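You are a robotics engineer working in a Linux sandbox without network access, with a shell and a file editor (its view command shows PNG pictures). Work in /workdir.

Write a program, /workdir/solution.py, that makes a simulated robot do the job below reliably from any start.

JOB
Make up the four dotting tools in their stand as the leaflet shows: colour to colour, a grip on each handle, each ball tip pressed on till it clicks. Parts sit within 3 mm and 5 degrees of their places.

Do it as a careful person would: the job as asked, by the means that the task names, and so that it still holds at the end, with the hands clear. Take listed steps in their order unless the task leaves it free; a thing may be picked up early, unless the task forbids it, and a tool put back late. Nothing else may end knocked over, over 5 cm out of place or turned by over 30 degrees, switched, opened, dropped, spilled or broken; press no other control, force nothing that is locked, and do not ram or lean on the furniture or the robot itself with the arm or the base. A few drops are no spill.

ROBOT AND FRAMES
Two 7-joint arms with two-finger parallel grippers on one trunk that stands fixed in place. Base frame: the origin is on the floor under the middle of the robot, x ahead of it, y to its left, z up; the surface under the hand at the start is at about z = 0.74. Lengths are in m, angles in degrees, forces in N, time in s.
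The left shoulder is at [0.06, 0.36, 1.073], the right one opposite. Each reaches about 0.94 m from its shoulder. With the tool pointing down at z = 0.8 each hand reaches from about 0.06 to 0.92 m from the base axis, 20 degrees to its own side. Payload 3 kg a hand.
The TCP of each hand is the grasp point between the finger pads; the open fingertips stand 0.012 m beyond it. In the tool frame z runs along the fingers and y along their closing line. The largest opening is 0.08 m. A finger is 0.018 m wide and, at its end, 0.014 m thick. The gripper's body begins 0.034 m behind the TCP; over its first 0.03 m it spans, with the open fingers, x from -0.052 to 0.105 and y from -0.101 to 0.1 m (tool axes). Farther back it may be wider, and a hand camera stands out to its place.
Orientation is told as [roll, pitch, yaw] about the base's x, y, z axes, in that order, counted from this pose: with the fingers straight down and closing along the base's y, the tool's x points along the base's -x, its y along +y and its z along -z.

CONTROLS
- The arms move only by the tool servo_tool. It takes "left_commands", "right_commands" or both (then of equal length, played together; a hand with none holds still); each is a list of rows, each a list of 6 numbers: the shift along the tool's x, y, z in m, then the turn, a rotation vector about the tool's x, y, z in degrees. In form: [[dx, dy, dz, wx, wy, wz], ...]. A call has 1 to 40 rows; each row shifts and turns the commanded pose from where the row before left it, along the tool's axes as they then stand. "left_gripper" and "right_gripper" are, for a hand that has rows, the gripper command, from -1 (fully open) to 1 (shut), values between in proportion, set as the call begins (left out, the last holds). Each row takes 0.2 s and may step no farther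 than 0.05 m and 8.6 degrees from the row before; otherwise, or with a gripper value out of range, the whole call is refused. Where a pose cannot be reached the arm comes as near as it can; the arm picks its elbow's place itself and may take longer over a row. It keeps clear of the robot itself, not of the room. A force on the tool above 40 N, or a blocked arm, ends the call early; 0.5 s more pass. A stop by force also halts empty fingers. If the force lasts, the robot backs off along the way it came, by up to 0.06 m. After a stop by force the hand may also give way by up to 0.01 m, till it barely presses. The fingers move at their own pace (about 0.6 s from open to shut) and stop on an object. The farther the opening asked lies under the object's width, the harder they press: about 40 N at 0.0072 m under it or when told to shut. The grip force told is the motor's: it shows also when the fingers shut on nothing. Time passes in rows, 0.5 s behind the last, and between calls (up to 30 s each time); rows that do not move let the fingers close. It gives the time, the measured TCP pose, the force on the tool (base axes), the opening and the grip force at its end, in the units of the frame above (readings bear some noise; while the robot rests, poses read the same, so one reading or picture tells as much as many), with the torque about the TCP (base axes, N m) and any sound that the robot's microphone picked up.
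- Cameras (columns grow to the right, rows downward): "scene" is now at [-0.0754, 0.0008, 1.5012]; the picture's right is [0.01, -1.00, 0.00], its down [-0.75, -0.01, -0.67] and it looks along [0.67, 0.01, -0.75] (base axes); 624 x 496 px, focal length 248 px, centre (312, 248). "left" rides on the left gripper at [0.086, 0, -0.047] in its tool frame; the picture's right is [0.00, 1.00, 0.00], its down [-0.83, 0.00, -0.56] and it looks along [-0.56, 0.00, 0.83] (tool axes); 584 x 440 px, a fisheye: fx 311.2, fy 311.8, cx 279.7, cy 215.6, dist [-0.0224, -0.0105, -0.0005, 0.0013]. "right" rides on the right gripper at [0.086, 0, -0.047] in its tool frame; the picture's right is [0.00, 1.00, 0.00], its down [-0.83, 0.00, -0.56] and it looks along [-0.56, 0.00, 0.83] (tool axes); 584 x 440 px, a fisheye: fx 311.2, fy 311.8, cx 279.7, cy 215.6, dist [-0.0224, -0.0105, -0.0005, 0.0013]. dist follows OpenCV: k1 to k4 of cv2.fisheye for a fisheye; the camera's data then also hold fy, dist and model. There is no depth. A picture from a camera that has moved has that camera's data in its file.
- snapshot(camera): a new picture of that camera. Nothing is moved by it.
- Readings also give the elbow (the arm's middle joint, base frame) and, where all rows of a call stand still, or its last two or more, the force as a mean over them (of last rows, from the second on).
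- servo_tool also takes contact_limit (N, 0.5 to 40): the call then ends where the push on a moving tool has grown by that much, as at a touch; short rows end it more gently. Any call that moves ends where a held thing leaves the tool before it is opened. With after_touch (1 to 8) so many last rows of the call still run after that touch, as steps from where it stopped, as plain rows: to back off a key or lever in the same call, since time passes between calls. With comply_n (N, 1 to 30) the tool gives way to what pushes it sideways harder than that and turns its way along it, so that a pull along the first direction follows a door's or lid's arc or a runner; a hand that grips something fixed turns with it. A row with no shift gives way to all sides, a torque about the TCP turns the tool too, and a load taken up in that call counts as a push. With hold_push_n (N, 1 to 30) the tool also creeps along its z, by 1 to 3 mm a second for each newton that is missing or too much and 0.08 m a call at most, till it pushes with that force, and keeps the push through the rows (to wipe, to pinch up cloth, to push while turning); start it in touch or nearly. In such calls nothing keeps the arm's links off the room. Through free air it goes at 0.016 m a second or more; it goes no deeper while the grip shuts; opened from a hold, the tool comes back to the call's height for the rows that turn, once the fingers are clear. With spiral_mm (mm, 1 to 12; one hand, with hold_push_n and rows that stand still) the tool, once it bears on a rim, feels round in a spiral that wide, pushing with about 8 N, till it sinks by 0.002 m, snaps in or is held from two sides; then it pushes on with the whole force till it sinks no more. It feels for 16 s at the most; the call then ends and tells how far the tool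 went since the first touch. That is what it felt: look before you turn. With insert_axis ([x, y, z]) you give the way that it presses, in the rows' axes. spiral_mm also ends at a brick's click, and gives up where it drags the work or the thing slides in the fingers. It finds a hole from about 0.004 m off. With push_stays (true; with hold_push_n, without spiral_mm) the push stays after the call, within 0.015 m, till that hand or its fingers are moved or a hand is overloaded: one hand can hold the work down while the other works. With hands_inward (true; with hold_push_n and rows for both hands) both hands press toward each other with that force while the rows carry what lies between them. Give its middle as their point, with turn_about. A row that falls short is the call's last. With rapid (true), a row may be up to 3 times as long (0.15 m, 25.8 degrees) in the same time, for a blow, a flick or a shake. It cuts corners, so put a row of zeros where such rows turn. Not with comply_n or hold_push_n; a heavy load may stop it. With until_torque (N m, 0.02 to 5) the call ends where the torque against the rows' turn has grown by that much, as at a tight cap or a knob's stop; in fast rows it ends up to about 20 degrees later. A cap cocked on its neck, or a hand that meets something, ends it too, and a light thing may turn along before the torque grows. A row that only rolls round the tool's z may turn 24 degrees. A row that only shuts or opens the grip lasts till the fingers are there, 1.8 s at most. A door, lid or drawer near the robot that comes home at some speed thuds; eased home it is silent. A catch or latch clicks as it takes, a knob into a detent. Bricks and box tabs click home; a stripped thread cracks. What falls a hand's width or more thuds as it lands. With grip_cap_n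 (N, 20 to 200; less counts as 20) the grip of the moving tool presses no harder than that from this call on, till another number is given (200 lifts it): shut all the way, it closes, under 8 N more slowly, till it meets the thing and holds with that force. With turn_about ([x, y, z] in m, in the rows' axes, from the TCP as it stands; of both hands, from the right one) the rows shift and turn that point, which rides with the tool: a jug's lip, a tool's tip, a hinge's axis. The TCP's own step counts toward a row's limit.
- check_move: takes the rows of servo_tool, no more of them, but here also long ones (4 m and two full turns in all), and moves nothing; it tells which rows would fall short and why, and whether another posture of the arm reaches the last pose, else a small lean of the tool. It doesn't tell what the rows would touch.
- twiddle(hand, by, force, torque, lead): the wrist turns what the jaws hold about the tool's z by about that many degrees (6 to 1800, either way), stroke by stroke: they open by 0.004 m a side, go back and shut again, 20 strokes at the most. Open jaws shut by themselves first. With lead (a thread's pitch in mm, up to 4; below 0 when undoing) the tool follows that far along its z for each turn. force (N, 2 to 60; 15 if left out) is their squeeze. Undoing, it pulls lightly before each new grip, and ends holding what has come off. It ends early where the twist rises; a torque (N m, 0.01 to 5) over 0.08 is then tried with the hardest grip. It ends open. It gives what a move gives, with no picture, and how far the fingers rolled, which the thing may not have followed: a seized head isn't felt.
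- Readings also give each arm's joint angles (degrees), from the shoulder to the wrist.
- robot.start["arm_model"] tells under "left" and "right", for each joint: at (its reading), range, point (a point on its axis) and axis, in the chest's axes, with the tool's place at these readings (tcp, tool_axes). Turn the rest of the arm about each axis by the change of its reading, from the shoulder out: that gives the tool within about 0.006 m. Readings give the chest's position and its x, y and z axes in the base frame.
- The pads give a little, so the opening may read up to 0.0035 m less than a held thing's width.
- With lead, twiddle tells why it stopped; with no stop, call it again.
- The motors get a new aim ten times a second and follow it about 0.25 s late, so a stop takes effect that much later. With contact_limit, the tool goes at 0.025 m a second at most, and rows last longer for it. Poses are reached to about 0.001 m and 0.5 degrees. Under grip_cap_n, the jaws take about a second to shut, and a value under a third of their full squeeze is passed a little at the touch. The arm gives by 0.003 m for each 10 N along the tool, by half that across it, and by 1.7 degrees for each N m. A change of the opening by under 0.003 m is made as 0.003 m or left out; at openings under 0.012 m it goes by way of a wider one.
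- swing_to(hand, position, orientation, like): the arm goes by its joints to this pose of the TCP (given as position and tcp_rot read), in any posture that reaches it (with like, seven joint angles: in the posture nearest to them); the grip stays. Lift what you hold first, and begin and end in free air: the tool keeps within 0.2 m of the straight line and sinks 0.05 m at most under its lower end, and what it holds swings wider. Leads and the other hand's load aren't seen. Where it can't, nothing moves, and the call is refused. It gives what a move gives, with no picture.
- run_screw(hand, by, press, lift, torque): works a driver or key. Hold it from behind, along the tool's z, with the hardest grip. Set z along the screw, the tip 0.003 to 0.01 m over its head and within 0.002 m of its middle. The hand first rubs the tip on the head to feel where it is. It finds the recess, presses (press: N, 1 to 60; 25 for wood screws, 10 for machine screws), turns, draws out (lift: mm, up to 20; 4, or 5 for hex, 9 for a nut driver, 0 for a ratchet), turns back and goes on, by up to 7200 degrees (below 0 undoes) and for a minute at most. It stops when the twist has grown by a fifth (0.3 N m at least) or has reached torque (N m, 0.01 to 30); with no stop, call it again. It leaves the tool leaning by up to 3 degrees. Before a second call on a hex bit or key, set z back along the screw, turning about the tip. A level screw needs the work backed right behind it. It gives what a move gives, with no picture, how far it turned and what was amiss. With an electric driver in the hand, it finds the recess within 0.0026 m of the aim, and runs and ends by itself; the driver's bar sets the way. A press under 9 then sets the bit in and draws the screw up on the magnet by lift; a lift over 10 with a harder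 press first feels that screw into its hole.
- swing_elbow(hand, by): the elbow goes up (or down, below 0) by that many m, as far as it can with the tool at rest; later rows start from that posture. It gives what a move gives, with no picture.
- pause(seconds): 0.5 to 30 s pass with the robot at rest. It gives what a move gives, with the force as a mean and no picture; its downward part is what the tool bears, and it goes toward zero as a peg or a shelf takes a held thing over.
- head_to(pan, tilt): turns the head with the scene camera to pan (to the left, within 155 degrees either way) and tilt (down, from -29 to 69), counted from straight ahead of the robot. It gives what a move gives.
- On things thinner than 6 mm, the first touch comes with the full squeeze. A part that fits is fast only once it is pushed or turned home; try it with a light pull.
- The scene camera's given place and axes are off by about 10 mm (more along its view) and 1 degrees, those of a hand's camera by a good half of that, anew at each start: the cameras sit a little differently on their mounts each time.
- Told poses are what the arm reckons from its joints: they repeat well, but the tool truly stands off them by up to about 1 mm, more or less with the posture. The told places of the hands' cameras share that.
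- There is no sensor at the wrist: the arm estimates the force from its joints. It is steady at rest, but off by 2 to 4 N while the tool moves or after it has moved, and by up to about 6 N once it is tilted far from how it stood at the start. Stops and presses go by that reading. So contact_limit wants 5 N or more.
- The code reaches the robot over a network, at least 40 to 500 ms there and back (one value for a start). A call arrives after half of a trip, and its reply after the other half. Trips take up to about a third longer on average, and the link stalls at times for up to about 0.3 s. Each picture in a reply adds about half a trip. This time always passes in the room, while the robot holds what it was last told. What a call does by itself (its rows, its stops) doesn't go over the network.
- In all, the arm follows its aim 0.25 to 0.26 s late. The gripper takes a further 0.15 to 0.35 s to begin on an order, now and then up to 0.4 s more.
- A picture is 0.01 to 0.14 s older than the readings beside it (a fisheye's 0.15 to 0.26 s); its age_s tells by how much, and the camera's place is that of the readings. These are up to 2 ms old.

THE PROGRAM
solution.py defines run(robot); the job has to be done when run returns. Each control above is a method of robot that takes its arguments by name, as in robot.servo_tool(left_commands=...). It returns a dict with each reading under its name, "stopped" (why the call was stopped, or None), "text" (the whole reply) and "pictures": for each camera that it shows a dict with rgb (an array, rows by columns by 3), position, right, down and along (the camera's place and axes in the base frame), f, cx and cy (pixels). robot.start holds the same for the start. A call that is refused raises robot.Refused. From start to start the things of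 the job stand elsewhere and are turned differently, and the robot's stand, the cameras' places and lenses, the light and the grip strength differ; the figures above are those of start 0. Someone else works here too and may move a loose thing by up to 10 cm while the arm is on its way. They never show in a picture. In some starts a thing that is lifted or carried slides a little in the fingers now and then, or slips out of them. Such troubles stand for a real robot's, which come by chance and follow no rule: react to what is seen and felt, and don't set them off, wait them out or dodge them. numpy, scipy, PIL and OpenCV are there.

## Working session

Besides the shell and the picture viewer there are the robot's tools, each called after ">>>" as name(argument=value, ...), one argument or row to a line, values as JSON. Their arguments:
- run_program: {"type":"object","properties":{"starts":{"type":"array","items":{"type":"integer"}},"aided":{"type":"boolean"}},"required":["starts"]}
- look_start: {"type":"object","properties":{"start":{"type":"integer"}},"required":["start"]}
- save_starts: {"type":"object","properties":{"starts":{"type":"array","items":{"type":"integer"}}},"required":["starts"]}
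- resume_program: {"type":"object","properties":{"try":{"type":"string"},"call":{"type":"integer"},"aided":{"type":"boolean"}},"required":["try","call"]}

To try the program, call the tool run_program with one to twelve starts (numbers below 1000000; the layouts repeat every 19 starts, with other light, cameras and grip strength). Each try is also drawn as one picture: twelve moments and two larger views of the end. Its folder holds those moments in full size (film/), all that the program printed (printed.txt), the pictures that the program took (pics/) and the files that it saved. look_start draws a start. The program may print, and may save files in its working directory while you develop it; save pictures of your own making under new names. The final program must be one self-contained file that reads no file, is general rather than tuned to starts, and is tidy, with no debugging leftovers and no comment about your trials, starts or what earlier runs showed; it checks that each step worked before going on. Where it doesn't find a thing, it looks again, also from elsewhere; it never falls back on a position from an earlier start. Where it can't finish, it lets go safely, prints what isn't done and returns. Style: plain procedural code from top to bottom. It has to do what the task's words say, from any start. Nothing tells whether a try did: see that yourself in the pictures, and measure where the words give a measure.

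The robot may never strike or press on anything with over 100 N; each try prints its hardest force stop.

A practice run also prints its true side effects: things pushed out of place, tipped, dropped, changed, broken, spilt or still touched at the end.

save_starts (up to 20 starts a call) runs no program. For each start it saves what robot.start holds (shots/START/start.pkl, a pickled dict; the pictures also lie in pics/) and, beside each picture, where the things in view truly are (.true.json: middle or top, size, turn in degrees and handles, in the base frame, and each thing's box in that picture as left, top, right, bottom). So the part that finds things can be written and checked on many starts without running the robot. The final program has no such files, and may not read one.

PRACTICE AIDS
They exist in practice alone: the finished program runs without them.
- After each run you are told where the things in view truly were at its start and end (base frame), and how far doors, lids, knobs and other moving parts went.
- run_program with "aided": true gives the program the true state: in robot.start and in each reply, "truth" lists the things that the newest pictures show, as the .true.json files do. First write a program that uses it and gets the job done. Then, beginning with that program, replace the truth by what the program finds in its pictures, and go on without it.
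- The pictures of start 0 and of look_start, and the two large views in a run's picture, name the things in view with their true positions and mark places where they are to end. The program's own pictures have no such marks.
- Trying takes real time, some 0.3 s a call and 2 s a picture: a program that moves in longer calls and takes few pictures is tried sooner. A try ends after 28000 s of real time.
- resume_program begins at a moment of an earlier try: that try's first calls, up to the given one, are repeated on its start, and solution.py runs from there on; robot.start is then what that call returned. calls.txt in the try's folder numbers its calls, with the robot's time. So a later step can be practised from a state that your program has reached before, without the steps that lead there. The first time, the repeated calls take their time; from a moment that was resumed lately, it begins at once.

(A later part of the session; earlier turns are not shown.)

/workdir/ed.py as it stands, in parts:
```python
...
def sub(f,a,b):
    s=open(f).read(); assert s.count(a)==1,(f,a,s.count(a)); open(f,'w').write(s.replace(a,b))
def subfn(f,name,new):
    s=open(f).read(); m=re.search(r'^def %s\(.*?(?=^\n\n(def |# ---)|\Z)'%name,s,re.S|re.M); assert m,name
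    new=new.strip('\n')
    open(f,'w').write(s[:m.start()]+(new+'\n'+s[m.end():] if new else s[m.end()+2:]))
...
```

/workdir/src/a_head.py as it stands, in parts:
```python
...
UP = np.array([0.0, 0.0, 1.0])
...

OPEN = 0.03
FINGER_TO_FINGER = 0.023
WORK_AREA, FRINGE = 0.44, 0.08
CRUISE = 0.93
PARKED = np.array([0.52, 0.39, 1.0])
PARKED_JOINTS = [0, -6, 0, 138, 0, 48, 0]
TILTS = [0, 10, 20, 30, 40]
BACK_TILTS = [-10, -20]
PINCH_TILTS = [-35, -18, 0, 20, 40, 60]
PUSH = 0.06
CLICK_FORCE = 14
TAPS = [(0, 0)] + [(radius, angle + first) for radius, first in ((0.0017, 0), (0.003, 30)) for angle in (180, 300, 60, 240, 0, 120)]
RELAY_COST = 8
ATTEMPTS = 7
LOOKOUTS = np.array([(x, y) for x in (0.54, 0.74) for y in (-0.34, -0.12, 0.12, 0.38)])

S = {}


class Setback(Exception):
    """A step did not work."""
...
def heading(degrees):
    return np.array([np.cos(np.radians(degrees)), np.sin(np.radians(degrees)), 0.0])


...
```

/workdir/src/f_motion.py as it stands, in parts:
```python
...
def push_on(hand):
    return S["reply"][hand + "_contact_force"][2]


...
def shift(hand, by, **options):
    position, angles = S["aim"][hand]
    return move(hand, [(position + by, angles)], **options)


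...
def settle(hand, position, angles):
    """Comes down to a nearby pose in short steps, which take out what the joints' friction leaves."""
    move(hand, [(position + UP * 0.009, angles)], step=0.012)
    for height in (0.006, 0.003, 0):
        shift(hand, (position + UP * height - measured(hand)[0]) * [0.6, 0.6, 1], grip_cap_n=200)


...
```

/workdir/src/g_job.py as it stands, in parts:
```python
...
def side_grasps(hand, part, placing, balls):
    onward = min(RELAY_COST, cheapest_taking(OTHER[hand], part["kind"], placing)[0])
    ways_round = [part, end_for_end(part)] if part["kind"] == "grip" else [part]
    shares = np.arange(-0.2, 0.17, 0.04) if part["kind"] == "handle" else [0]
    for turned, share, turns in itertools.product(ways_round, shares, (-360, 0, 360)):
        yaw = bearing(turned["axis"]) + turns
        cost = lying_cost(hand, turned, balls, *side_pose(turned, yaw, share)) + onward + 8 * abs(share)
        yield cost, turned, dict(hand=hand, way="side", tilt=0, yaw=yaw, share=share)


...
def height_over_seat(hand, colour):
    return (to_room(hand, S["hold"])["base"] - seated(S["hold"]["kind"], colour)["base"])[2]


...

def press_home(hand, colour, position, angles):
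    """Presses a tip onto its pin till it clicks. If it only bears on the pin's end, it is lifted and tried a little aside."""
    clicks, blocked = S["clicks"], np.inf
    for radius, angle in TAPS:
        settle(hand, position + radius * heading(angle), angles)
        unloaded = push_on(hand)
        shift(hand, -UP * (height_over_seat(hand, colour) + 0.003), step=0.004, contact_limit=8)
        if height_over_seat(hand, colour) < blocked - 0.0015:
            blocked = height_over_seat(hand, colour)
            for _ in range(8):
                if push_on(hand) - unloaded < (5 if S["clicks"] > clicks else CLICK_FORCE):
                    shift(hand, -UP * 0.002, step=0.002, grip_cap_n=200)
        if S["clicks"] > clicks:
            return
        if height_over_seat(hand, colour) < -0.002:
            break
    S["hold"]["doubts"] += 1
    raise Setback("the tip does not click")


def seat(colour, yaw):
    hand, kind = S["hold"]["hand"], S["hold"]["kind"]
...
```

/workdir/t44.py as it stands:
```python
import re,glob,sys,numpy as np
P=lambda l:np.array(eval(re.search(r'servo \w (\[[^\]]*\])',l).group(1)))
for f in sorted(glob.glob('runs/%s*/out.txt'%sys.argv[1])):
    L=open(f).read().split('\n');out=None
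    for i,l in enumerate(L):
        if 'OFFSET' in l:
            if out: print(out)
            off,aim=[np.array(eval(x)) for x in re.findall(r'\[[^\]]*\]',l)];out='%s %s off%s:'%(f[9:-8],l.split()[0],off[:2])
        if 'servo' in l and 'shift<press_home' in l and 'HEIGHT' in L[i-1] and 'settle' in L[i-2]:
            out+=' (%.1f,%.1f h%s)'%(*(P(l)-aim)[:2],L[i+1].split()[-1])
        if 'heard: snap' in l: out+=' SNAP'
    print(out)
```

```bash
cd /workdir; sed -n 255,310p src/g_job.py; cat ed.py build.sh dev.py exp_cap.py exp_off.py
```

```text
    hand = grasp["hand"]
    position, angles, push = push_pose(part, grasp["tilt"], grasp["yaw"], grasp["share"])
    settle(hand, position + UP * 0.035, angles)
    if shift(hand, position - measured(hand)[0], step=0.005, contact_limit=8) or shift(hand, push, step=0.005, contact_limit=8):
        S["failed"].append((position, angles))
    shift(hand, UP * 0.06, step=0.02)


def close_on(hand, part, makeshift=False):
    """Shuts the fingers, checks the width, and notes how the part sits between them."""
    opening = opening_of(hand)
    set_jaws(hand, 0)
    hold = to_tool(hand, part)
    height = -hold["base"] @ hold["axis"]
    widths = [2 * radius_at(part, height + np.linspace(-0.009, 0.009, 19)).max()]
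    if makeshift:
        widths += [2 * radius_at(part, 0.01), length(part)]
    if not any(width - 0.003 < opening_of(hand) < width + 0.001 for width in widths):
        set_jaws(hand, opening)
        raise Setback(f"the fingers missed the {part['kind']}")
    if not makeshift:
        axis = unit(hold["axis"] * [1, 0, 1])
        hold = dict(hold, base=along(hold, height) * [1, 0, 1] - height * axis, axis=axis)
    S["hold"] = dict(hold, hand=hand, width=opening_of(hand), opening=opening, tilt=measured(hand)[1][1], grasped=height,
                     doubts=0, makeshift=makeshift)


def pick_up(kind, colour):
    for part, views in sightings_of(kind, "grey" if kind == "grip" else colour):
        balls = obstacles_round(views, part)
        S["wood"] = woodwork(views, part) if S["failed"] and middle(part)[2] < STAND_TOP else np.zeros((0, 3))
        for _ in range(2):
            cost, planned, grasp = choose_grasp(part, colour, balls)
            if cost == np.inf:
                break
            S["near"] = middle(planned)
            part, views = close_in(planned, grasp)
            if part["axis"] @ planned["axis"] > 0.9:
                return push_clear(part, grasp) if grasp["way"] == "push" else take(part, grasp, views)
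    raise Setback(f"no {kind} was found that a hand can take")


def check_hold(view):
    """Measures the held part again, and follows it if it shows clearly that it has slid."""
    hold = S["hold"]
    hand = hold["hand"]
    if opening_of(hand) < 0.001:
        raise Setback(f"the {hold['kind']} has slipped out")
    if hold["makeshift"]:
        return
    part, pivot = to_room(hand, hold), -hold["base"] @ hold["axis"]
    closing = axes(measured(hand)[1])[:, 1]
    sideways, down = np.cross(closing, part["axis"]), -across(closing, UP)[:, 0]
    fits = []
    for drop in np.arange(-0.003 - max(0, pivot - hold["grasped"]), 0.022, 0.003):
        slid = dict(part, base=part["base"] + drop * down)
import re
def sub(f,a,b):
    s=open(f).read(); assert s.count(a)==1,(f,a,s.count(a)); open(f,'w').write(s.replace(a,b))
def subfn(f,name,new):
    s=open(f).read(); m=re.search(r'^def %s\(.*?(?=^\n\n(def |# ---)|\Z)'%name,s,re.S|re.M); assert m,name
    new=new.strip('\n')
    open(f,'w').write(s[:m.start()]+(new+'\n'+s[m.end():] if new else s[m.end()+2:]))
A,B,C,D,E_,F,G=['src/'+n+'.py' for n in ('a_head','b_camera','c_stand','d_outline','e_spot','f_motion','g_job')]
#!/bin/bash
cd /workdir; cat src/*.py > solution.py
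if [ "$1" != final ]; then cat dev.py >> solution.py; fi
python3 -m pyflakes solution.py 2>/dev/null; python3 -c "import solution" && echo built


# ---- development logging
import pickle, sys, traceback, builtins
LOG, OUT = [], []
def note(*a):
    OUT.append('%6.1f ' % S['reply']['t'] + ' '.join(map(str, a)))
def print(*a):
    builtins.print('%.0f' % S['reply']['t'], *[str(x)[:170] for x in a]); note('PRINT', *a)
def r_(v, k=1000, n=1): return np.round(np.asarray(v, float) * k, n).tolist()
def chain(k=2): return '<'.join(f.name for f in traceback.extract_stack()[:-k][::-1][:4] if f.name not in ('<lambda>', '<listcomp>', '<genexpr>'))
class Spy:
    def __init__(s, r): s.r = r; s.start = r.start; s.Refused = r.Refused
    def __getattr__(s, name):
        def call(**k):
            r = getattr(s.r, name)(**k)
            if name == 'snapshot':
                LOG.append(dict(tag=chain(3), hand=k['camera'], pic=r['pictures'][k['camera']], truth=r.get('truth'), t=S['reply']['t'],
                                mount=S['mount'].get(k['camera']), hold=S['hold'], stand=S['stand'], fitted={c: list(v) for c, v in S['fitted'].items()},
                                pose={h: (S['reply'][h + '_position'], S['reply'][h + '_tcp_rot'], S['reply'][h + '_grip_width']) for h in SIDE}))
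                note('PIC', len(LOG) - 1, k['camera'], LOG[-1]['tag'])
                if r.get('truth') and S['hold']:
                    p = to_room(S['hold']['hand'], S['hold']); c = [t for t in r['truth'] if p['kind'] in t['name'] and 'tray' not in t['name']]
                    if c:
                        t = min(c, key=lambda t: np.linalg.norm(t['centre'] - middle(p))); note('TRUTH held err', r_(middle(p) - t['centre']), 'tilt', t['tilt'])
            else:
                ex = [l[:150] for l in r['text'].split('\n') if l and not l.startswith(('t:', 'left_', 'right_', 'chest', 'head', 'stops so far'))]
                h = 'left' if 'left_commands' in k or k.get('hand') == 'left' else 'right'
                if h == 'right': ex += ['ELBOW %.3f' % r['right_elbow'][1]] * (r['right_elbow'][1] < -0.41)
                if name == 'check_move': note('check', ex)
                else: OUT.append('%6.1f   %s %s %s %s j%s F%s w%s %s %s' % (r['t'], name[:5], h[0], r_(r[h + '_position']), r[h + '_tcp_rot'], r_(r[h + '_joint angles'], 1, 0), r[h + '_contact_force'], r_(r[h + '_grip_width']), chain(), ex or ''))
            return r
        return call
def _wrap(name, show):
    f = globals()[name]
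    def g(*a, **k):
        r = f(*a, **k)
        note(name.upper(), show(r, *a, **k)); return r
    globals()[name] = g
def _p(p): return '%s %s base%s axis%s m=%.2f s=%.1f' % (p['kind'], p['colour'], r_(p['base']), r_(p['axis'], 57.3), p.get('match', -1), p.get('stray', -1))
def _fp(r, views, guess, *a, **k): return chain() + ' n%d ' % len(views) + _p(r) + ' d' + str(r_(r['base'] - guess['base']))
_fit_part = fit_part
def fit_part(views, guess, *a, **k):
    r = _fit_part(views, guess, *a, **k)
    if not any(f.name in ('spot', 'check_hold', 'close_in') for f in traceback.extract_stack()): note('FIT', _fp(r, views, guess))
    return r
_wrap('spot', lambda r, v, kind, c, *a: '%s %s ' % (kind, c) + str([(r_(middle(p), 1000, 0), round(p['match'], 2), is_upright(p)) for p in r[:6]]).replace('np.float64', '').replace('np.', ''))
_wrap('solve_mount', lambda r, *a: '%s %s stand %s misfit %.2f' % (r_(r[0][:3]), r_(r[0][3:], 57.3, 2), np.round(r[1], 4), r[2]))
_wrap('fit_stand', lambda r, *a: r and '%s %.2f n=%d' % (r_(r[0][:3]), r[0][3], len(r[1])))
_wrap('choose_grasp', lambda r, *a: (round(float(r[0]), 1), ' '.join(str(v if isinstance(v, str) else round(float(v), 2)) for v in r[2].values()), _p(r[1])))
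_wrap('check_hold', lambda r, *a: _p(S['hold']) + ' slid %.1f' % (1000 * (-S['hold']['base'] @ S['hold']['axis'] - S['hold']['grasped'])))
_wrap('close_in', lambda r, *a: _p(r[0]))
_wrap('height_over_seat', lambda r, *a: r_(r))
_wrap('shows_seated', lambda r, *a: r)
_fit_on = fit_on
def fit_on(kind, colour):
    note('=====', kind, colour); return _fit_on(kind, colour)
_run = run
def run(robot):
    try: _run(Spy(robot))
    finally:
        pickle.dump(LOG, open('log.pkl', 'wb')); open('out.txt', 'w').write('\n'.join(OUT))


# ---- experiment: cap the time
def lookouts(*a, _f=lookouts):
    for r in _f(*a):
        if S['reply']['t'] > 1500: raise SystemError('cap')
        yield r
def run(robot, _f=run):
    try: _f(robot)
    except SystemError: print('CAPPED')


# ---- experiment: aim tips aside on purpose
def press_home(hand, colour, position, angles, _f=press_home):
    rng = np.random.default_rng(int(position[0] * 1e6))
    off = dict(red=0, blue=0.0016, green=0.0022, yellow=0.0028)[colour] * heading(rng.uniform(0, 360))
    note('OFFSET', r_(off), 'aim', r_(position))
    return _f(hand, colour, position + off, angles)
```

```bash
cd /workdir; cp -r src src_v5; python3 t44.py 022 | cut -c1-200 | head -70
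```

```text
start192 480.6 off[-0.  0.]: (0.6,0.4 h4.3) SNAP
start192 523.2 off[2.8 0.4]: (3.3,1.2 h5.4) SNAP
start192 562.9 off[1.9 1.1]: (2.3,1.7 h4.8) SNAP
start192 605.1 off[-0.9  1.3]: (-0.9,1.6 h4.8) SNAP
start197 470.2 off[-0. -0.]: (0.6,-0.3 h4.3) SNAP
start197 512.0 off[-1.2 -2.5]: (-0.3,-1.6 h8.7) SNAP
start197 552.7 off[-1.9 -1.2]: (-0.9,-1.0 h9.5) (-2.8,-0.8 h7.4) SNAP
start197 609.7 off[ 0.3 -1.6]: (0.1,-0.7 h7.7) SNAP
start199 608.3 off[-0.  0.]: (0.6,-0.1 h2.8) SNAP
start199 660.9 off[-2.5  1.2]: (-1.3,1.1 h8.5) SNAP
start199 712.4 off[-2.2  0.4]: (-1.3,0.8 h9.0) (-3.5,0.6 h8.9) (-0.3,-0.7 h5.2) SNAP
start199 810.3 off[1.  1.3]: (2.0,2.4 h5.1) SNAP
start203 642.2 off[ 1.6 -0.1]: (1.7,0.5 h9.0) (0.1,0.0 h5.1) SNAP
start203 705.9 off[-0.9  2. ]: (-0.1,2.7 h2.8) SNAP
start203 762.0 off[-2.8 -0.3]: (-1.9,-0.2 h3.0) SNAP
start203 820.4 off[ 0. -0.]: (1.3,0.5 h5.9) SNAP
start205 675.3 off[-0.7 -1.4]: (-0.3,-0.7 h3.5) SNAP
start205 735.4 off[-1.9  1.1]: (-1.2,2.3 h8.9) (-3.4,1.8 h8.9) (-0.2,0.1 h5.0) SNAP
start205 808.3 off[2.4 1.4]: (3.1,1.9 h8.6) (0.6,1.6 h3.6) (4.1,0.4 h3.4) (3.4,3.9 h3.6) (2.1,0.6 h3.4) (4.9,2.4 h3.5) (1.8,2.8 h3.6) (-0.1,0.6 h3.4) (5.2,0.6 h3.5) (3.5,4.8 h7.1) (2.8,-1.0 h8.0) (5.0
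start205 1063.7 off[-1.   2.6]: (-0.3,2.3 h8.9) (-1.6,2.2 h6.7) (0.3,0.0 h4.9) (0.8,3.3 h6.9) (-1.5,1.0 h6.1) (1.6,2.8 h7.5) (-1.7,4.3 h6.8) (-2.4,1.3 h6.5) (2.4,0.9 h4.8) (-1.2,5.2 h7.0) (-0.2,-0.6 h
start205 1247.7 off[-2.4  1.4]: (-1.5,1.3 h8.9) SNAP
start205 1304.5 off[-0. -0.]: (0.4,0.1 h4.3) SNAP
start208 504.2 off[ 0.7 -1.4]: (1.0,-1.2 h4.5) SNAP
start208 551.5 off[-0.2 -2.2]: (-0.1,-2.0 h5.0) SNAP
start208 593.9 off[-1.6  2.3]: (-0.6,2.2 h4.9) SNAP
start208 634.0 off[-0. -0.]: (0.9,0.1 h5.6) SNAP
```

```bash
cd /workdir; cat src/b_camera.py src/c_stand.py src/d_outline.py
```

```text
# ---------------------------------------------------------------- cameras

def make_view(picture, mount):
    """A hand camera's picture, with the camera's place corrected for how it really sits on its mount."""
    u, _, v = np.linalg.svd(np.column_stack([picture["right"], picture["down"], picture["along"]]))
    view = dict(picture, told=(np.array(picture["position"], float), u @ v))
    view["rgb"] = cv2.GaussianBlur(picture["rgb"].astype(np.float32), (0, 0), 0.6)
    return remounted(view, mount)


def remounted(view, mount):
    position, frame = view["told"]
    return dict(view, position=position + frame @ mount[:3], frame=frame @ turn(mount[3:]))


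def project(view, points):
    q = (points - view["position"]) @ view["frame"]
    r = np.hypot(q[..., 0], q[..., 1]) + 1e-12
    angle = np.minimum(np.arctan2(r, q[..., 2]), 1.5)
    k, square = view["dist"], angle * angle
    scale = angle * (1 + square * (k[0] + square * (k[1] + square * (k[2] + square * k[3])))) / r
    return np.stack([view["cx"] + view["f"] * scale * q[..., 0], view["cy"] + view["fy"] * scale * q[..., 1]], -1)


def in_picture(view, pixels, margin=3):
    height, width = view["rgb"].shape[:2]
    u, v = pixels[..., 0], pixels[..., 1]
    inside_lens = np.hypot(u - view["cx"], v - view["cy"]) < view["f"] - margin
    return (u > margin) & (u < width - 1 - margin) & (v > margin) & (v < height - 1 - margin) & inside_lens


def sample(image, pixels):
    """The image's values at an array of pixel places of any shape."""
    flat = pixels.reshape(-1, 2).astype(np.float32)
    padded = np.pad(flat, ((0, 1024 - len(flat) % 1024), (0, 0))).reshape(-1, 1024, 2)
    values = cv2.remap(image, padded, None, cv2.INTER_LINEAR).reshape((-1,) + image.shape[2:])
    return values[:len(flat)].reshape(pixels.shape[:-1] + image.shape[2:])


def plane_grid(centre, half, cell):
    """Points of a level square round centre; the first index runs along x, the second along y."""
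    steps = np.arange(-round(half / cell), round(half / cell) + 1) * cell
    return centre + np.stack(np.meshgrid(steps, steps, [0.0], indexing="ij"), -1)[:, :, 0]


def purity(rgb, colour):
    """How far the colour's own channels stand out above the others, as a share of the brightness."""
    r, g, b = rgb[..., 0], rgb[..., 1], rgb[..., 2]
    if colour == "red":
        lead = r - np.maximum(g, b)
    elif colour == "yellow":
        lead = np.minimum(r, g) - b
    elif colour == "green":
        lead = g - np.maximum(r, b)
    elif colour == "blue":
        lead = b - np.maximum(r, g)
    else:
        lead = rgb.min(-1) - rgb.max(-1)
    return lead / (np.maximum(np.maximum(r, g), b) + 12)


def likeness(rgb, colour):
    """From 0 to 1: how much these pixels look like that paint."""
    low, high = PURITY[colour]
    return np.clip((purity(rgb, colour) - low) / (high - low), 0, 1)


# ---------------------------------------------------------------- the stand
# Its pose is (x, y, z, yaw): the middle of the row of holes, and the direction from red to blue.

def on_stand(stand, points):
    return stand[:3] + points @ turn(UP * np.radians(stand[3])).T


def hole(stand, colour):
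    return on_stand(stand, np.array([(COLOURS.index(colour) - 1.5) * HOLE_PITCH, 0, 0]))


def over_stand(point, margin):
    x, y, _ = (point - S["stand"][:3]) @ turn(UP * np.radians(S["stand"][3]))
    return abs(x) < 0.125 + margin and abs(y + 0.006) < 0.04 + margin


def flower_dots():
    """Every painted dot: its place on the stand, its radius and the number of its colour."""
    dots = [(np.array([(i - 1.5) * HOLE_PITCH, 0, 0]) + ring * heading(first + k * 360 / count), size, i)
            for i in range(4) for count, ring, first, size in FLOWER for k in range(count)]
    return [np.array(column) for column in zip(*dots)]


def stand_guess(view, around, half):
    """The best match for the row of four flowers near a place."""
    cell = 0.002
    grid = plane_grid(np.r_[around[:2], STAND_TOP], half, cell)
    top = sample(view["rgb"], project(view, grid))
    distance = np.linalg.norm(plane_grid(np.zeros(3), 0.032, cell), axis=-1)
    ring, rest = (distance > 0.009) & (distance < 0.022), (distance > 0.025) & (distance < 0.032)
    kernel = (ring / ring.sum() - rest / rest.sum()).astype(np.float32)
    maps = [cv2.filter2D(likeness(top, colour), -1, kernel) for colour in COLOURS]
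    roots = [np.sqrt(np.maximum(cv2.dilate(m, np.ones((5, 5))), 0)) for m in maps]
    best = (-1, 0, 0)
    for yaw in range(0, 360, 3):
        total = 0
        for i, root in enumerate(roots):
            dx, dy = np.round(heading(yaw)[:2] * (i - 1.5) * HOLE_PITCH / cell)
            total = total + cv2.warpAffine(root, np.array([[1, 0, -dy], [0, 1, -dx]]), root.shape, flags=cv2.INTER_NEAREST)
        best = max(best, (total.max(), yaw, total.argmax()))
    stand = np.r_[grid.reshape(-1, 3)[best[2]], best[1]]
    pixels, seen = [], []
    for colour, strength in zip(COLOURS, maps):
        near = np.where(np.linalg.norm(grid - hole(stand, colour), axis=-1) < 0.014, strength, 0)
        weight = np.maximum(near - 0.8 * near.max(), 0)[..., None]
        if near.max() > 0.15:
            pixels.append(project(view, (grid * weight).sum((0, 1)) / weight.sum()))
            seen.append([(COLOURS.index(colour) - 1.5) * HOLE_PITCH, 0, 0])
    if len(seen) < 2:
        return None
    return stand_through(view, stand, np.array(seen), np.array(pixels), 2.0)


def stand_through(view, stand, points, pixels, noise):
    """The stand's pose that puts these of its points on these pixels."""
    def misfit(x):
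        return np.r_[(project(view, on_stand(x, points)) - pixels).ravel() / noise, (x[2] - STAND_TOP) / 0.01]
    return least_squares(misfit, stand, loss="cauchy", x_scale=[1e-3, 1e-3, 1e-3, 1]).x


def measure_dots(view, stand):
    """The dots that show near where this pose puts them: their places on the stand, and their pixels."""
    places, sizes, numbers = flower_dots()
    patch = plane_grid(np.zeros(3), 1.2, 0.15).reshape(-1, 3)
    spread = np.linalg.norm(patch, axis=1)
    window = np.clip((1.2 - spread) / 0.15, 0, 1)
    bright = view["rgb"].max(2)
    found = places.copy()
    for _ in range(10):
        values = sample(bright, project(view, on_stand(stand, found[:, None] + sizes[:, None, None] * patch)))
        weight = np.maximum(values - 0.55 * np.percentile(values, 90, axis=1, keepdims=True), 0) * window + 1e-6
        found = found + 1.5 * sizes[:, None] * (weight @ patch) / weight.sum(1, keepdims=True)
    pixels = project(view, on_stand(stand, found))
    core, rim = values[:, spread < 0.6].mean(1), values[:, (spread > 1.05) & (spread < 1.25)].mean(1)
    paint = sample(view["rgb"], pixels)
    painted = np.choose(numbers, [likeness(paint, colour) for colour in COLOURS]) > 0.3
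    good = in_picture(view, pixels, 8) & painted & (rim < 0.85 * core) & (np.linalg.norm(found - places, axis=1) < 0.003)
    return places[good], pixels[good]


def fit_stand(view, stand):
    """Refines a pose on the dots. Gives it with the dots that agree, or None if too few do."""
    for noise in (1.0, 0.5, 0.3):
        points, pixels = measure_dots(view, stand)
        if len(points) < 16:
            return None
        stand = stand_through(view, stand, points, pixels, noise)
    agree = np.linalg.norm(project(view, on_stand(stand, points)) - pixels, axis=1) < 1.5
    if agree.sum() < max(16, 0.6 * len(points)) or np.ptp(points[agree, 0]) < 0.06 or abs(stand[2] - STAND_TOP) > 0.045:
        return None
    return stand, points[agree], pixels[agree]


def find_stand(view, around, half):
    guess = stand_guess(view, around, half)
    return None if guess is None else fit_stand(view, guess)


def solve_mount(sightings, stand):
    """How a camera sits on its hand, from several views of the stand. Gives the mount, the stand and the misfit."""
    def misfit(x):
        level = turn(np.r_[x[10:], 0])
        rows = [project(remounted(view, x[:6]), x[6:9] + (on_stand(x[6:10], points) - x[6:9]) @ level) - pixels
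                for view, points, pixels in sightings]
        return np.r_[np.concatenate(rows).ravel() / 0.3, x[:3] / 0.005, x[3:6] / 0.015, (x[8] - STAND_TOP) / 0.0002, x[10:] / 0.001]
    fit = least_squares(misfit, np.r_[np.zeros(6), stand, 0, 0], x_scale=[1e-3] * 9 + [0.3, 1e-3, 1e-3])
    return fit.x[:6], fit.x[6:10], 0.3 * np.median(np.abs(fit.fun))


# ---------------------------------------------------------------- the parts' shapes, and fitting them to pictures
# A part is a dict: kind, colour, base (the middle of its lower end) and axis (toward its upper end).

def profile(part):
    """The part's turned outline: rows of height, radius and whether the stretch up to the next row is painted."""
    if part["kind"] == "handle":
        rows = HANDLE
    elif part["kind"] == "grip":
        rows = GRIP
    else:
        radius = BALL_RADIUS[part["colour"]]
        rows = TIP + [(TIP_STEM + radius * (1 + np.sin(a)), radius * np.cos(a), 0) for a in np.radians(np.arange(-45, 91, 22.5))]
    return np.array(rows, float) * [0.001, 0.001, 1]


def length(part):
    return profile(part)[-1, 0]


def radius_at(part, height):
    return np.interp(height, *profile(part)[:, :2].T)


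def along(part, height):
    return part["base"] + height * part["axis"]


def across(axis, toward):
    """A frame whose z is the axis and whose x points as nearly as it can the given way."""
    x = unit(toward - axis * (toward @ axis))
    return np.column_stack([x, np.cross(axis, x), axis])


def outline(part, view):
    """Points on the part's edges as this view shows them, with the edges' directions and whether paint ends there."""
    shape = profile(part)
    frame = across(part["axis"], view["position"] - part["base"] + 1e-6)
    eye = (view["position"] - part["base"]) @ frame
    steps = np.diff(shape[:, :2], axis=0)
    normals = unit(np.column_stack([steps[:, 0], -steps[:, 1]]))
    points, tangents, painted = [], [], []

    def facing(i, angle):
        return normals[i, 0] * (eye[0] * np.cos(angle) - shape[i, 1]) + normals[i, 1] * (eye[2] - shape[i, 0]) > 0

    for i, (height, radius, paint) in enumerate(shape[:-1]):
        if i > 0:
            angle = np.linspace(-np.pi, np.pi, max(8, int(radius / 0.0002)), endpoint=False)
            below, above = facing(i - 1, angle), facing(i, angle)
            angle = angle[(below != above) | (below & above & (shape[i - 1, 2] != paint))]
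            points.append(np.column_stack([radius * np.cos(angle), radius * np.sin(angle), np.full(len(angle), height)]))
            tangents.append(np.column_stack([-np.sin(angle), np.cos(angle), np.zeros(len(angle))]))
            painted.append(np.full(len(angle), 1 in (paint, shape[i - 1, 2])))
        count = int(np.linalg.norm(steps[i]) / 0.0016)
        if count and normals[i, 0] > 0.1:
            cosine = (radius - normals[i, 1] * (eye[2] - height) / normals[i, 0]) / max(eye[0], 1e-6)
            for angle in np.arccos(cosine) * np.array([-1, 1]) if abs(cosine) < 1 else []:
                lift = np.array([[0, 0, 1], [np.cos(angle), np.sin(angle), 0]])
                points.append((shape[i, :2] + (np.arange(count)[:, None] + 0.5) / count * steps[i]) @ lift)
                tangents.append(np.tile(unit(steps[i] @ lift), (count, 1)))
                painted.append(np.full(count, paint == 1))
    points, tangents, painted = (np.concatenate(column) for column in (points, tangents, painted))
    ray = points[:, None] + unit(eye - points)[:, None] * np.geomspace(0.0004, 0.08, 30)[:, None]
    inside = np.hypot(ray[..., 0], ray[..., 1]) < np.interp(ray[..., 2], shape[:, 0], shape[:, 1], 0, 0) - 0.0001
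    points, tangents = part["base"] + points @ frame.T, tangents @ frame.T
    shown = ~inside.any(1) & ~hidden(view, points) & in_picture(view, project(view, points))
    if part.get("sunk"):
        shown &= (points - part["base"]) @ part["axis"] > part["sunk"]
    return points[shown], tangents[shown], painted[shown]


def hidden(view, points):
    """Which points lie behind a finger."""
    blocked = np.zeros(len(points), bool)
    for position, frame, opening in view["hands"]:
        start, way = (view["position"] - position) @ frame, (points - view["position"]) @ frame + 1e-9
        inner = opening / 2 - 0.001
        for side in (-1, 1):
            for low, high in (((-0.01, inner, -0.009), (0.01, inner + 0.016, 0.013)), ((-0.012, inner + 0.005, -0.04), (0.012, inner + 0.03, -0.005))):
                cuts = np.sort([(np.multiply(corner, (1, side, 1)) - start) / way for corner in (low, high)], axis=0)
                enter, leave = cuts[0].max(1), cuts[1].min(1)
                blocked |= (enter < leave) & (enter < 1) & (leave > 0)
    return blocked


def edges_near(part, view, reach):
    """For each point of the outline, the likeliest edge within reach pixels: points, normals, pixels and strengths."""
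    points, tangents, painted = outline(part, view)
    pixels = project(view, points)
    run = unit(project(view, points + 1e-4 * tangents) - pixels)
    normals = run[:, ::-1] * [1, -1]
    offsets = np.arange(-reach - 3, reach + 3.01, 0.5)
    line = pixels[:, None] + normals[:, None] * offsets[:, None]
    values = sum(sample(view["rgb"], line + run[:, None] * k) for k in (-1, 0, 1)) / 3
    contrast = np.linalg.norm(values[:, 7:-3] - values[:, 3:-7], axis=2) / (15 + np.linalg.norm(values, axis=2).mean(1, keepdims=True))
    if painted.any():
        paint = likeness(values, part["colour"])
        contrast = contrast * np.where(painted[:, None], 0.15 + np.abs(paint[:, 10:] - paint[:, :-10]), 1)
    offsets = offsets[5:-5]
    peak = (contrast[:, 1:-1] >= contrast[:, :-2]) & (contrast[:, 1:-1] >= contrast[:, 2:])
    best = 1 + np.argmax(peak * np.sqrt(contrast[:, 1:-1]) * np.exp(-(offsets[1:-1] / reach) ** 2), axis=1)
    rows = np.arange(len(points))
    before, top, after = (contrast[rows, best + k] for k in (-1, 0, 1))
    shift = offsets[best] + np.clip(0.25 * (after - before) / (2 * top - before - after + 1e-6), -0.25, 0.25)
    strength = peak[rows, best - 1] * top ** 2 / (top ** 2 + 0.08 ** 2)
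    return points, normals, pixels + normals * shift[:, None], strength, shift


def fit_part(views, guess, sideways, spread, pivot=0.0, starts=((0, 0, 0, 0, 0),)):
    """Moves a guessed part till its outline lies on the pictures' edges.

    spread tells how far off the guess may be: sideways, across that, along the axis (m, at the height pivot),
    and in its lean sideways and across that (radians). The result's "match" is the share of its outline that shows.
    """
    frame, spread = across(guess["axis"], sideways), np.array(spread, float)

    def posed(x):
        shift = x * spread
        axis = unit(frame @ np.r_[shift[3:], 1])
        return dict(guess, base=along(guess, pivot) + frame @ shift[:3] - pivot * axis, axis=axis)

    fits = []
    for start in starts:
        x = np.array(start, float)
        for reach in (7, 5, 4, 3, 2, 2):
            part, slopes, gaps, strengths = posed(x), [], [], []
            for view in views:
                points, normals, _, strength, shift = edges_near(part, view, reach)
                arm = points - along(part, pivot)
                moves = [np.tile(frame[:, k], (len(points), 1)) for k in range(3)] + [np.cross(frame[:, 1], arm), np.cross(arm, frame[:, 0])]
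                slopes.append(np.column_stack([((project(view, points + 1e-5 * m) - project(view, points)) * normals).sum(1) / 1e-5 for m in moves]))
                gaps.append(shift)
                strengths.append(strength)
            slopes, gaps, strengths = np.concatenate(slopes) * spread, np.concatenate(gaps), np.concatenate(strengths)
            step = np.zeros(5)
            for scale in (reach, reach / 2, reach / 4):
                weight = strengths / (1 + ((gaps - slopes @ step) / scale) ** 2) ** 2 / EDGE_NOISE ** 2
                step = np.linalg.solve(slopes.T @ (weight[:, None] * slopes) + np.eye(5), slopes.T @ (weight * gaps) - x)
            x = x + step
        match = (strengths * np.exp(-(gaps - slopes @ step) ** 2)).sum() / max(len(gaps), 20)
        fits.append(dict(posed(x), match=match, support=(match - 0.25) * len(gaps), stray=np.linalg.norm(x)))
    return max(fits, key=lambda fit: fit["match"] - 0.003 * fit["stray"] ** 2)


def fit_still(view, part):
    """Tells how well one view shows a part just where it is thought to be."""
    spread = [0.0004, 0.0004, 0.0004, 0.004, 0.004]
    return fit_part([view], part, view["frame"][:, 0], spread, length(part) / 2)["match"]
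```

```bash
cd /workdir; cat src/e_spot.py
```

```text
# ---------------------------------------------------------------- spotting loose parts

def upright(kind, colour, place, floor):
    return dict(kind=kind, colour=colour, base=np.r_[place[:2], floor], axis=UP)


def lying(kind, colour, place, height, yaw):
    """A part on its side, with this height of its own at that place."""
    return dict(kind=kind, colour=colour, base=place - height * heading(yaw), axis=heading(yaw))


def is_upright(part):
    return part["axis"][2] > 0.7


def middle(part):
    return along(part, length(part) / 2)


def end_for_end(part):
    return dict(part, base=along(part, length(part)), axis=-part["axis"])


def tip_guesses(colour, collar):
    """The ways that a tip may stand or lie with its collar there."""
    return [upright("tip", colour, collar, collar[2] - 0.007)] + [lying("tip", colour, collar, 0.008, yaw) for yaw in range(0, 360, 30)]


def leaning(view, handle, lean):
    """A lying handle raised along the line of sight, so that it leans by that many degrees with one end on the table."""
    axis = handle["axis"] * np.cos(np.radians(lean)) + UP * np.sin(np.radians(lean))
    level = TABLE + 0.006 + max(0.031 * axis[2], (0.031 - length(handle)) * axis[2])
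    sight = along(handle, 0.031) - view["position"]
    return dict(handle, base=view["position"] + sight * (level - view["position"][2]) / sight[2] - 0.031 * axis, axis=axis)


def paint_guesses(view, kind, colour, around, half):
    """Guesses from patches of that colour which have about the size of a handle's body or a tip's collar."""
    grid = plane_grid(around + UP * 0.009, half, 0.001)
    pixels = project(view, grid)
    patches = np.uint8((likeness(sample(view["rgb"], pixels), colour) > 0.4) & in_picture(view, pixels))
    if around[2] < STAND_TOP:
        patches = cv2.morphologyEx(patches, cv2.MORPH_CLOSE, np.ones((3, 3)))
    else:
        patches = cv2.morphologyEx(patches, cv2.MORPH_OPEN, cv2.getStructuringElement(cv2.MORPH_ELLIPSE, (10, 10)))
    count, labels, stats, _ = cv2.connectedComponentsWithStats(patches)
    smallest, largest, longest = (300, 2200, 0.09) if kind == "handle" else (35, 600, 0.04)
    guesses = []
    for label in 1 + np.flatnonzero(stats[1:, cv2.CC_STAT_AREA] > smallest):
        points = grid[labels == label]
        centre = points.mean(0)
        sizes, directions = np.linalg.eigh(np.cov(points[:, :2].T))
        extent = np.sqrt(12 * sizes[1])
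        if len(points) > largest or extent > longest:
            continue
        if kind == "handle":
            foot = centre + (extent / 2 - 0.009) * heading(bearing(view["position"] - centre))
            guesses.append(upright(kind, colour, foot, around[2] - 0.004))
            flat = [lying(kind, colour, centre + UP * 0.002, 0.031, bearing(directions[:, 1]) + flip) for flip in (0, 180)]
            guesses += flat + [leaning(view, handle, lean) for handle in flat for lean in (-25, 25) if over_stand(centre, 0.07)]
        else:
            guesses += [guess for guess in tip_guesses(colour, centre - UP * 0.002) if is_upright(guess) or len(points) > 130]
    return guesses


def peaks(strength, least, most):
    """The places of a map's highest peaks."""
    places = np.argwhere((strength == cv2.dilate(strength, np.ones((11, 11)))) & (strength > least))
    return sorted(map(tuple, places), key=lambda place: -strength[place])[:most]


def ring_guesses(view, around, half):
    """Guesses from grey rings with a dark middle, as the top of a standing grip is."""
    grid = plane_grid(around + UP * 0.029, half, 0.001)
    pixels = project(view, grid)
    top = sample(view["rgb"], pixels)
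    grey, tone = np.log(top.min(2) + 8), np.log(top.max(2) + 8)
    ring = [cv2.warpAffine(grey, np.c_[np.eye(2), 6.8 * heading(a)[:2]], grey.shape) for a in range(0, 360, 30)]
    strength = (np.sort(ring, axis=0)[1] - cv2.GaussianBlur(tone, (0, 0), 1.8)) * in_picture(view, pixels, 12)
    return [upright("grip", "grey", grid[place], around[2]) for place in peaks(strength, 0.12, 16)]


def ribbing(view, grid, yaws):
    """For each yaw, a map of how clearly the ribs of a grip that lies that way show."""
    pixels = project(view, grid)
    tone = np.log(sample(view["rgb"], pixels).mean(2) + 8)
    fine = np.clip((tone - cv2.GaussianBlur(tone, (0, 0), 1.5)) / 0.03, -1, 1) * in_picture(view, pixels)
    phases = [np.float32(2 * np.pi / RIB_PITCH * (grid @ heading(yaw))) for yaw in yaws]
    return np.array([np.hypot(*(cv2.GaussianBlur(fine * wave(phase), (0, 0), 5) for wave in (np.cos, np.sin))) for phase in phases])


def rib_guesses(view, around, half):
    grid, yaws = plane_grid(around + UP * 0.014, half, 0.001), range(-84, 91, 12)
    maps = ribbing(view, grid, yaws)
    return [lying("grip", "grey", grid[place] - UP * 0.006, 0.0144, yaws[maps.argmax(0)[place]]) for place in peaks(maps.max(0), 0.24, 5)]


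def fit_loose(views, guess, slack):
    """Fits a part that stands or lies by itself, from a guess that may be off by slack."""
    if is_upright(guess):
        sideways, spread = heading(0), [slack, slack, 0.003, 0.006, 0.006]
        nudges = [(0, 0, 0, 0, 0), (1, 0, 0, 0, 0), (-1, 0, 0, 0, 0), (0, 1, 0, 0, 0), (0, -1, 0, 0, 0)]
    else:
        lean = slack / length(guess) * (1 + 5 * abs(guess["axis"][2]))
        sideways, spread = np.cross(UP, guess["axis"]), [slack, 0.005, slack, 2 * slack / length(guess), lean]
        nudges = [(0, 0, 0, 0, 0), (0, 0, 1, 0, 0), (0, 0, -1, 0, 0), (0, -1.5, 0, 0, 0)]
    return fit_part(views, guess, sideways, spread, length(guess) / 3, nudges)


def paint_share(view, part, darkest=0):
    """How much of a handle's body, a grip or a tip's collar has its colour in this view."""
    top, radius = profile(part)[3, :2]
    frame = across(part["axis"], view["position"] - part["base"])
    heights = np.linspace(part.get("sunk", 0) + 0.003, top - 0.002, 8)
    points = [radius * heading(angle) + UP * height for angle in range(-40, 41, 20) for height in heights]
    rgb = sample(view["rgb"], project(view, part["base"] + np.array(points) @ frame.T))
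    return (likeness(rgb, part["colour"]) * (rgb.max(1) > darkest)).mean()


def shows(view, part):
    """Whether this view shows a loose part just there: its outline, its colour and a lying grip's ribs.

    Among the dots on the stand's top, its colour has to be unbroken by the black between them.
    """
    if part["kind"] == "grip" and not is_upright(part):
        if ribbing(view, plane_grid(middle(part) + UP * 0.007, 0.015, 0.001), [bearing(part["axis"])]).max() < 0.15:
            return False
    if over_stand(middle(part), 0):
        top = on_stand(S["stand"], plane_grid(np.zeros(3), 0.03, 0.002) * [4, 1, 1])
        black = np.percentile(sample(view["rgb"], project(view, top)).max(2), 25)
        return fit_still(view, part) > CLEAR_LYING and paint_share(view, part, 1.7 * black) > 0.85
    return fit_still(view, part) > FAINT[part["kind"]] and paint_share(view, part) > 0.3


def has_room(part, on_top):
    """Whether a loose part can be there: off the stand, or else on its top and clear of the handles in it."""
    handles = [hole(S["stand"], colour) for colour in COLOURS if S["fitted"][colour]]
    return over_stand(middle(part), 0) == on_top and all(apart(along(part, 0.008), handle) > 0.011 for handle in handles)


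def spot(views, kind, colour, around, half):
    """The loose parts of this sort that all the views agree on, near a place on a tray's or the stand's level."""
    on_top, glimpses = around[2] >= STAND_TOP, []
    for view in views:
        if kind == "grip":
            guesses = ring_guesses(view, around, half) + rib_guesses(view, around, half)
        else:
            guesses = paint_guesses(view, kind, colour, around, half)
        glimpses += [fit_loose([view], guess, 0.003) for guess in guesses if has_room(guess, on_top)]
    fits = [fit_loose(views, glimpse, 0.003) for glimpse in distinct(glimpses, 0.005) if glimpse["match"] > FAINT[kind]]
    parts = [part for part in fits if has_room(part, on_top) and all(shows(view, part) for view in views)]
    return distinct(parts, 0.015 if kind == "grip" else 0.05)


def woodwork(views, part):
    """The points round a part at which all the views show bare wood, as a tray's rim and cradles are."""
    grid = plane_grid(np.r_[middle(part)[:2], TABLE + 0.009], 0.08, 0.002).reshape(-1, 3)
    red, _, blue = np.array([sample(view["rgb"], project(view, grid)) for view in views]).T
    warmth = (red - blue) / (red + 12)
    own = np.linalg.norm(grid[:, None, :2] - obstacle(part)[:, :2], axis=2).min(1) < 0.009
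    return grid[((warmth > 0.2) & (warmth < 0.65)).all(1) & ~own]


def distinct(parts, spacing):
    """The best supported of any parts that lie nearer together than spacing."""
    kept = []
    for part in sorted(parts, key=lambda part: -part["support"]):
        if all(apart(middle(part), middle(other)) > spacing for other in kept):
            kept.append(part)
    return kept
```

```bash
cd /workdir; cat > p1.py <<'EOF'
from ed import *
subfn(G,'press_home','''
def press_home(hand, colour, position, angles):
    """Presses a tip onto its pin till it clicks. Where it only bears on the pin's end, it is lifted and tried a little aside."""
    clicks, highest, blocked = S["clicks"], 0, np.inf
    for radius, angle in TAPS:
        settle(hand, position + radius * heading(angle), angles)
        unloaded = push_on(hand)
        shift(hand, -UP * (height_over_seat(hand, colour) + 0.003), step=0.004, contact_limit=8)
        height = height_over_seat(hand, colour)
        highest = max(highest, height)
        if height < min(blocked - 0.0015, max(PIN_ENTERED, highest - 0.0025)):
            blocked = height
            for _ in range(8):
                if push_on(hand) - unloaded < (5 if S["clicks"] > clicks else CLICK_FORCE):
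                    shift(hand, -UP * 0.002, step=0.002, grip_cap_n=200)
        if S["clicks"] > clicks:
            return
        if height_over_seat(hand, colour) < -0.002:
            break
    raise Setback("the tip does not click")
''')
sub(G,'''    shares = np.arange(-0.2, 0.17, 0.04) if part["kind"] == "handle" else [0]
''','''    shares = [0] if part["kind"] != "handle" else np.arange(-0.2, 0.17, 0.04) if S["failed"] else [-0.08, -0.04, 0, 0.04]
''')
sub(A,'''OPEN = 0.03
FINGER_TO_FINGER = 0.023
WORK_AREA, FRINGE = 0.44, 0.08
CRUISE = 0.93
PARKED = np.array([0.52, 0.39, 1.0])
PARKED_JOINTS = [0, -6, 0, 138, 0, 48, 0]
TILTS = [0, 10, 20, 30, 40]
BACK_TILTS = [-10, -20]
PINCH_TILTS = [-35, -18, 0, 20, 40, 60]
PUSH = 0.06
CLICK_FORCE = 14
TAPS = [(0, 0)] + [(radius, angle + first) for radius, first in ((0.0017, 0), (0.003, 30)) for angle in (180, 300, 60, 240, 0, 120)]
RELAY_COST = 8
ATTEMPTS = 7
LOOKOUTS = np.array([(x, y) for x in (0.54, 0.74) for y in (-0.34, -0.12, 0.12, 0.38)])

S = {}
''','''# Where the hands look for things, how far to either side parts are taken, the height of travel, and the left arm at rest.
LOOKOUTS = np.array([(x, y) for x in (0.54, 0.74) for y in (-0.34, -0.12, 0.12, 0.38)])
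WORK_AREA, FRINGE = 0.44, 0.08
CRUISE = 0.93
PARKED = np.array([0.52, 0.39, 1.0])
PARKED_JOINTS = [0, -6, 0, 138, 0, 48, 0]

# The opening for a grasp, how near two hands' TCPs come on one part, and how far a part is pushed into the open.
OPEN = 0.03
FINGER_TO_FINGER = 0.023
PUSH = 0.06
# The hand's pitch: for seating a part, for only lifting a standing one, and for pinching a lying one.
TILTS = [0, 10, 20, 30, 40]
BACK_TILTS = [-10, -20]
PINCH_TILTS = [-35, -18, 0, 20, 40, 60]
# What passing a part on costs when poses are compared, and how often a part is tried in one go.
RELAY_COST = 8
ATTEMPTS = 7

# A tip: the offsets (radius, angle) at which it feels for its pin, its height over the seat once it is on, and the press.
TAPS = [(0, 0)] + [(0.0017, angle) for angle in (180, 300, 60, 240, 0, 120)]
TAPS += [(0.003, angle) for angle in (210, 330, 90, 270, 30, 150)] + [(0, 0)]
PIN_ENTERED = 0.0065
CLICK_FORCE = 14

# The state of the job: the robot, its last reply, the hands' aims, the held part, the stand and what is fitted.
S = {}
''')
EOF
python3 p1.py && ./build.sh && awk 'length>125{print FILENAME": "FNR": "length}' src/*.py; grep -n "CHOOSE_GRASP" runs/021_*/out.txt | grep " side " | grep handle | awk '{print $4,$5,$6,$9}' | sort | uniq -c | sort -rn | head -20
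```

```text
built
src/c_stand.py: 106: 132
src/d_outline.py: 13: 129
src/d_outline.py: 80: 151
src/d_outline.py: 96: 135
src/d_outline.py: 131: 141
src/d_outline.py: 132: 149
src/e_spot.py: 28: 136
src/e_spot.py: 62: 128
src/e_spot.py: 64: 126
src/e_spot.py: 91: 132
src/e_spot.py: 97: 138
src/f_motion.py: 170: 129
src/f_motion.py: 215: 139
src/f_motion.py: 260: 129
src/f_motion.py: 267: 126
src/g_job.py: 22: 127
src/g_job.py: 98: 132
src/g_job.py: 228: 131
src/g_job.py: 258: 128
src/g_job.py: 311: 136
src/g_job.py: 435: 127
src/g_job.py: 457: 128
src/g_job.py: 464: 129
src/g_job.py: 485: 126
src/g_job.py: 498: 129
      5 (0.2, 'left side 0.0',
      4 (1.7, 'left side 0.0',
      4 (0.1, 'left side 0.0',
      3 (1.3, 'left side 0.0',
      2 (4.2, 'left side 0.0',
      2 (1.8, 'left side 0.0',
      2 (1.5, 'left side 0.0',
      2 (0.0, 'left side 0.0',
      1 (9.7, 'left side 0.0',
      1 (6.4, 'left side 0.0',
      1 (5.3, 'left side 0.16',
      1 (5.1, 'left side -0.08',
      1 (4.9, 'left side 0.0',
      1 (4.8, 'left side 0.0',
      1 (4.7, 'left side 0.0',
      1 (4.4, 'left side 0.0',
      1 (4.1, 'right side 0.0',
      1 (4.0, 'left side 0.0',
      1 (3.7, 'left side 0.0',
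      1 (3.5, 'left side 0.0',
```

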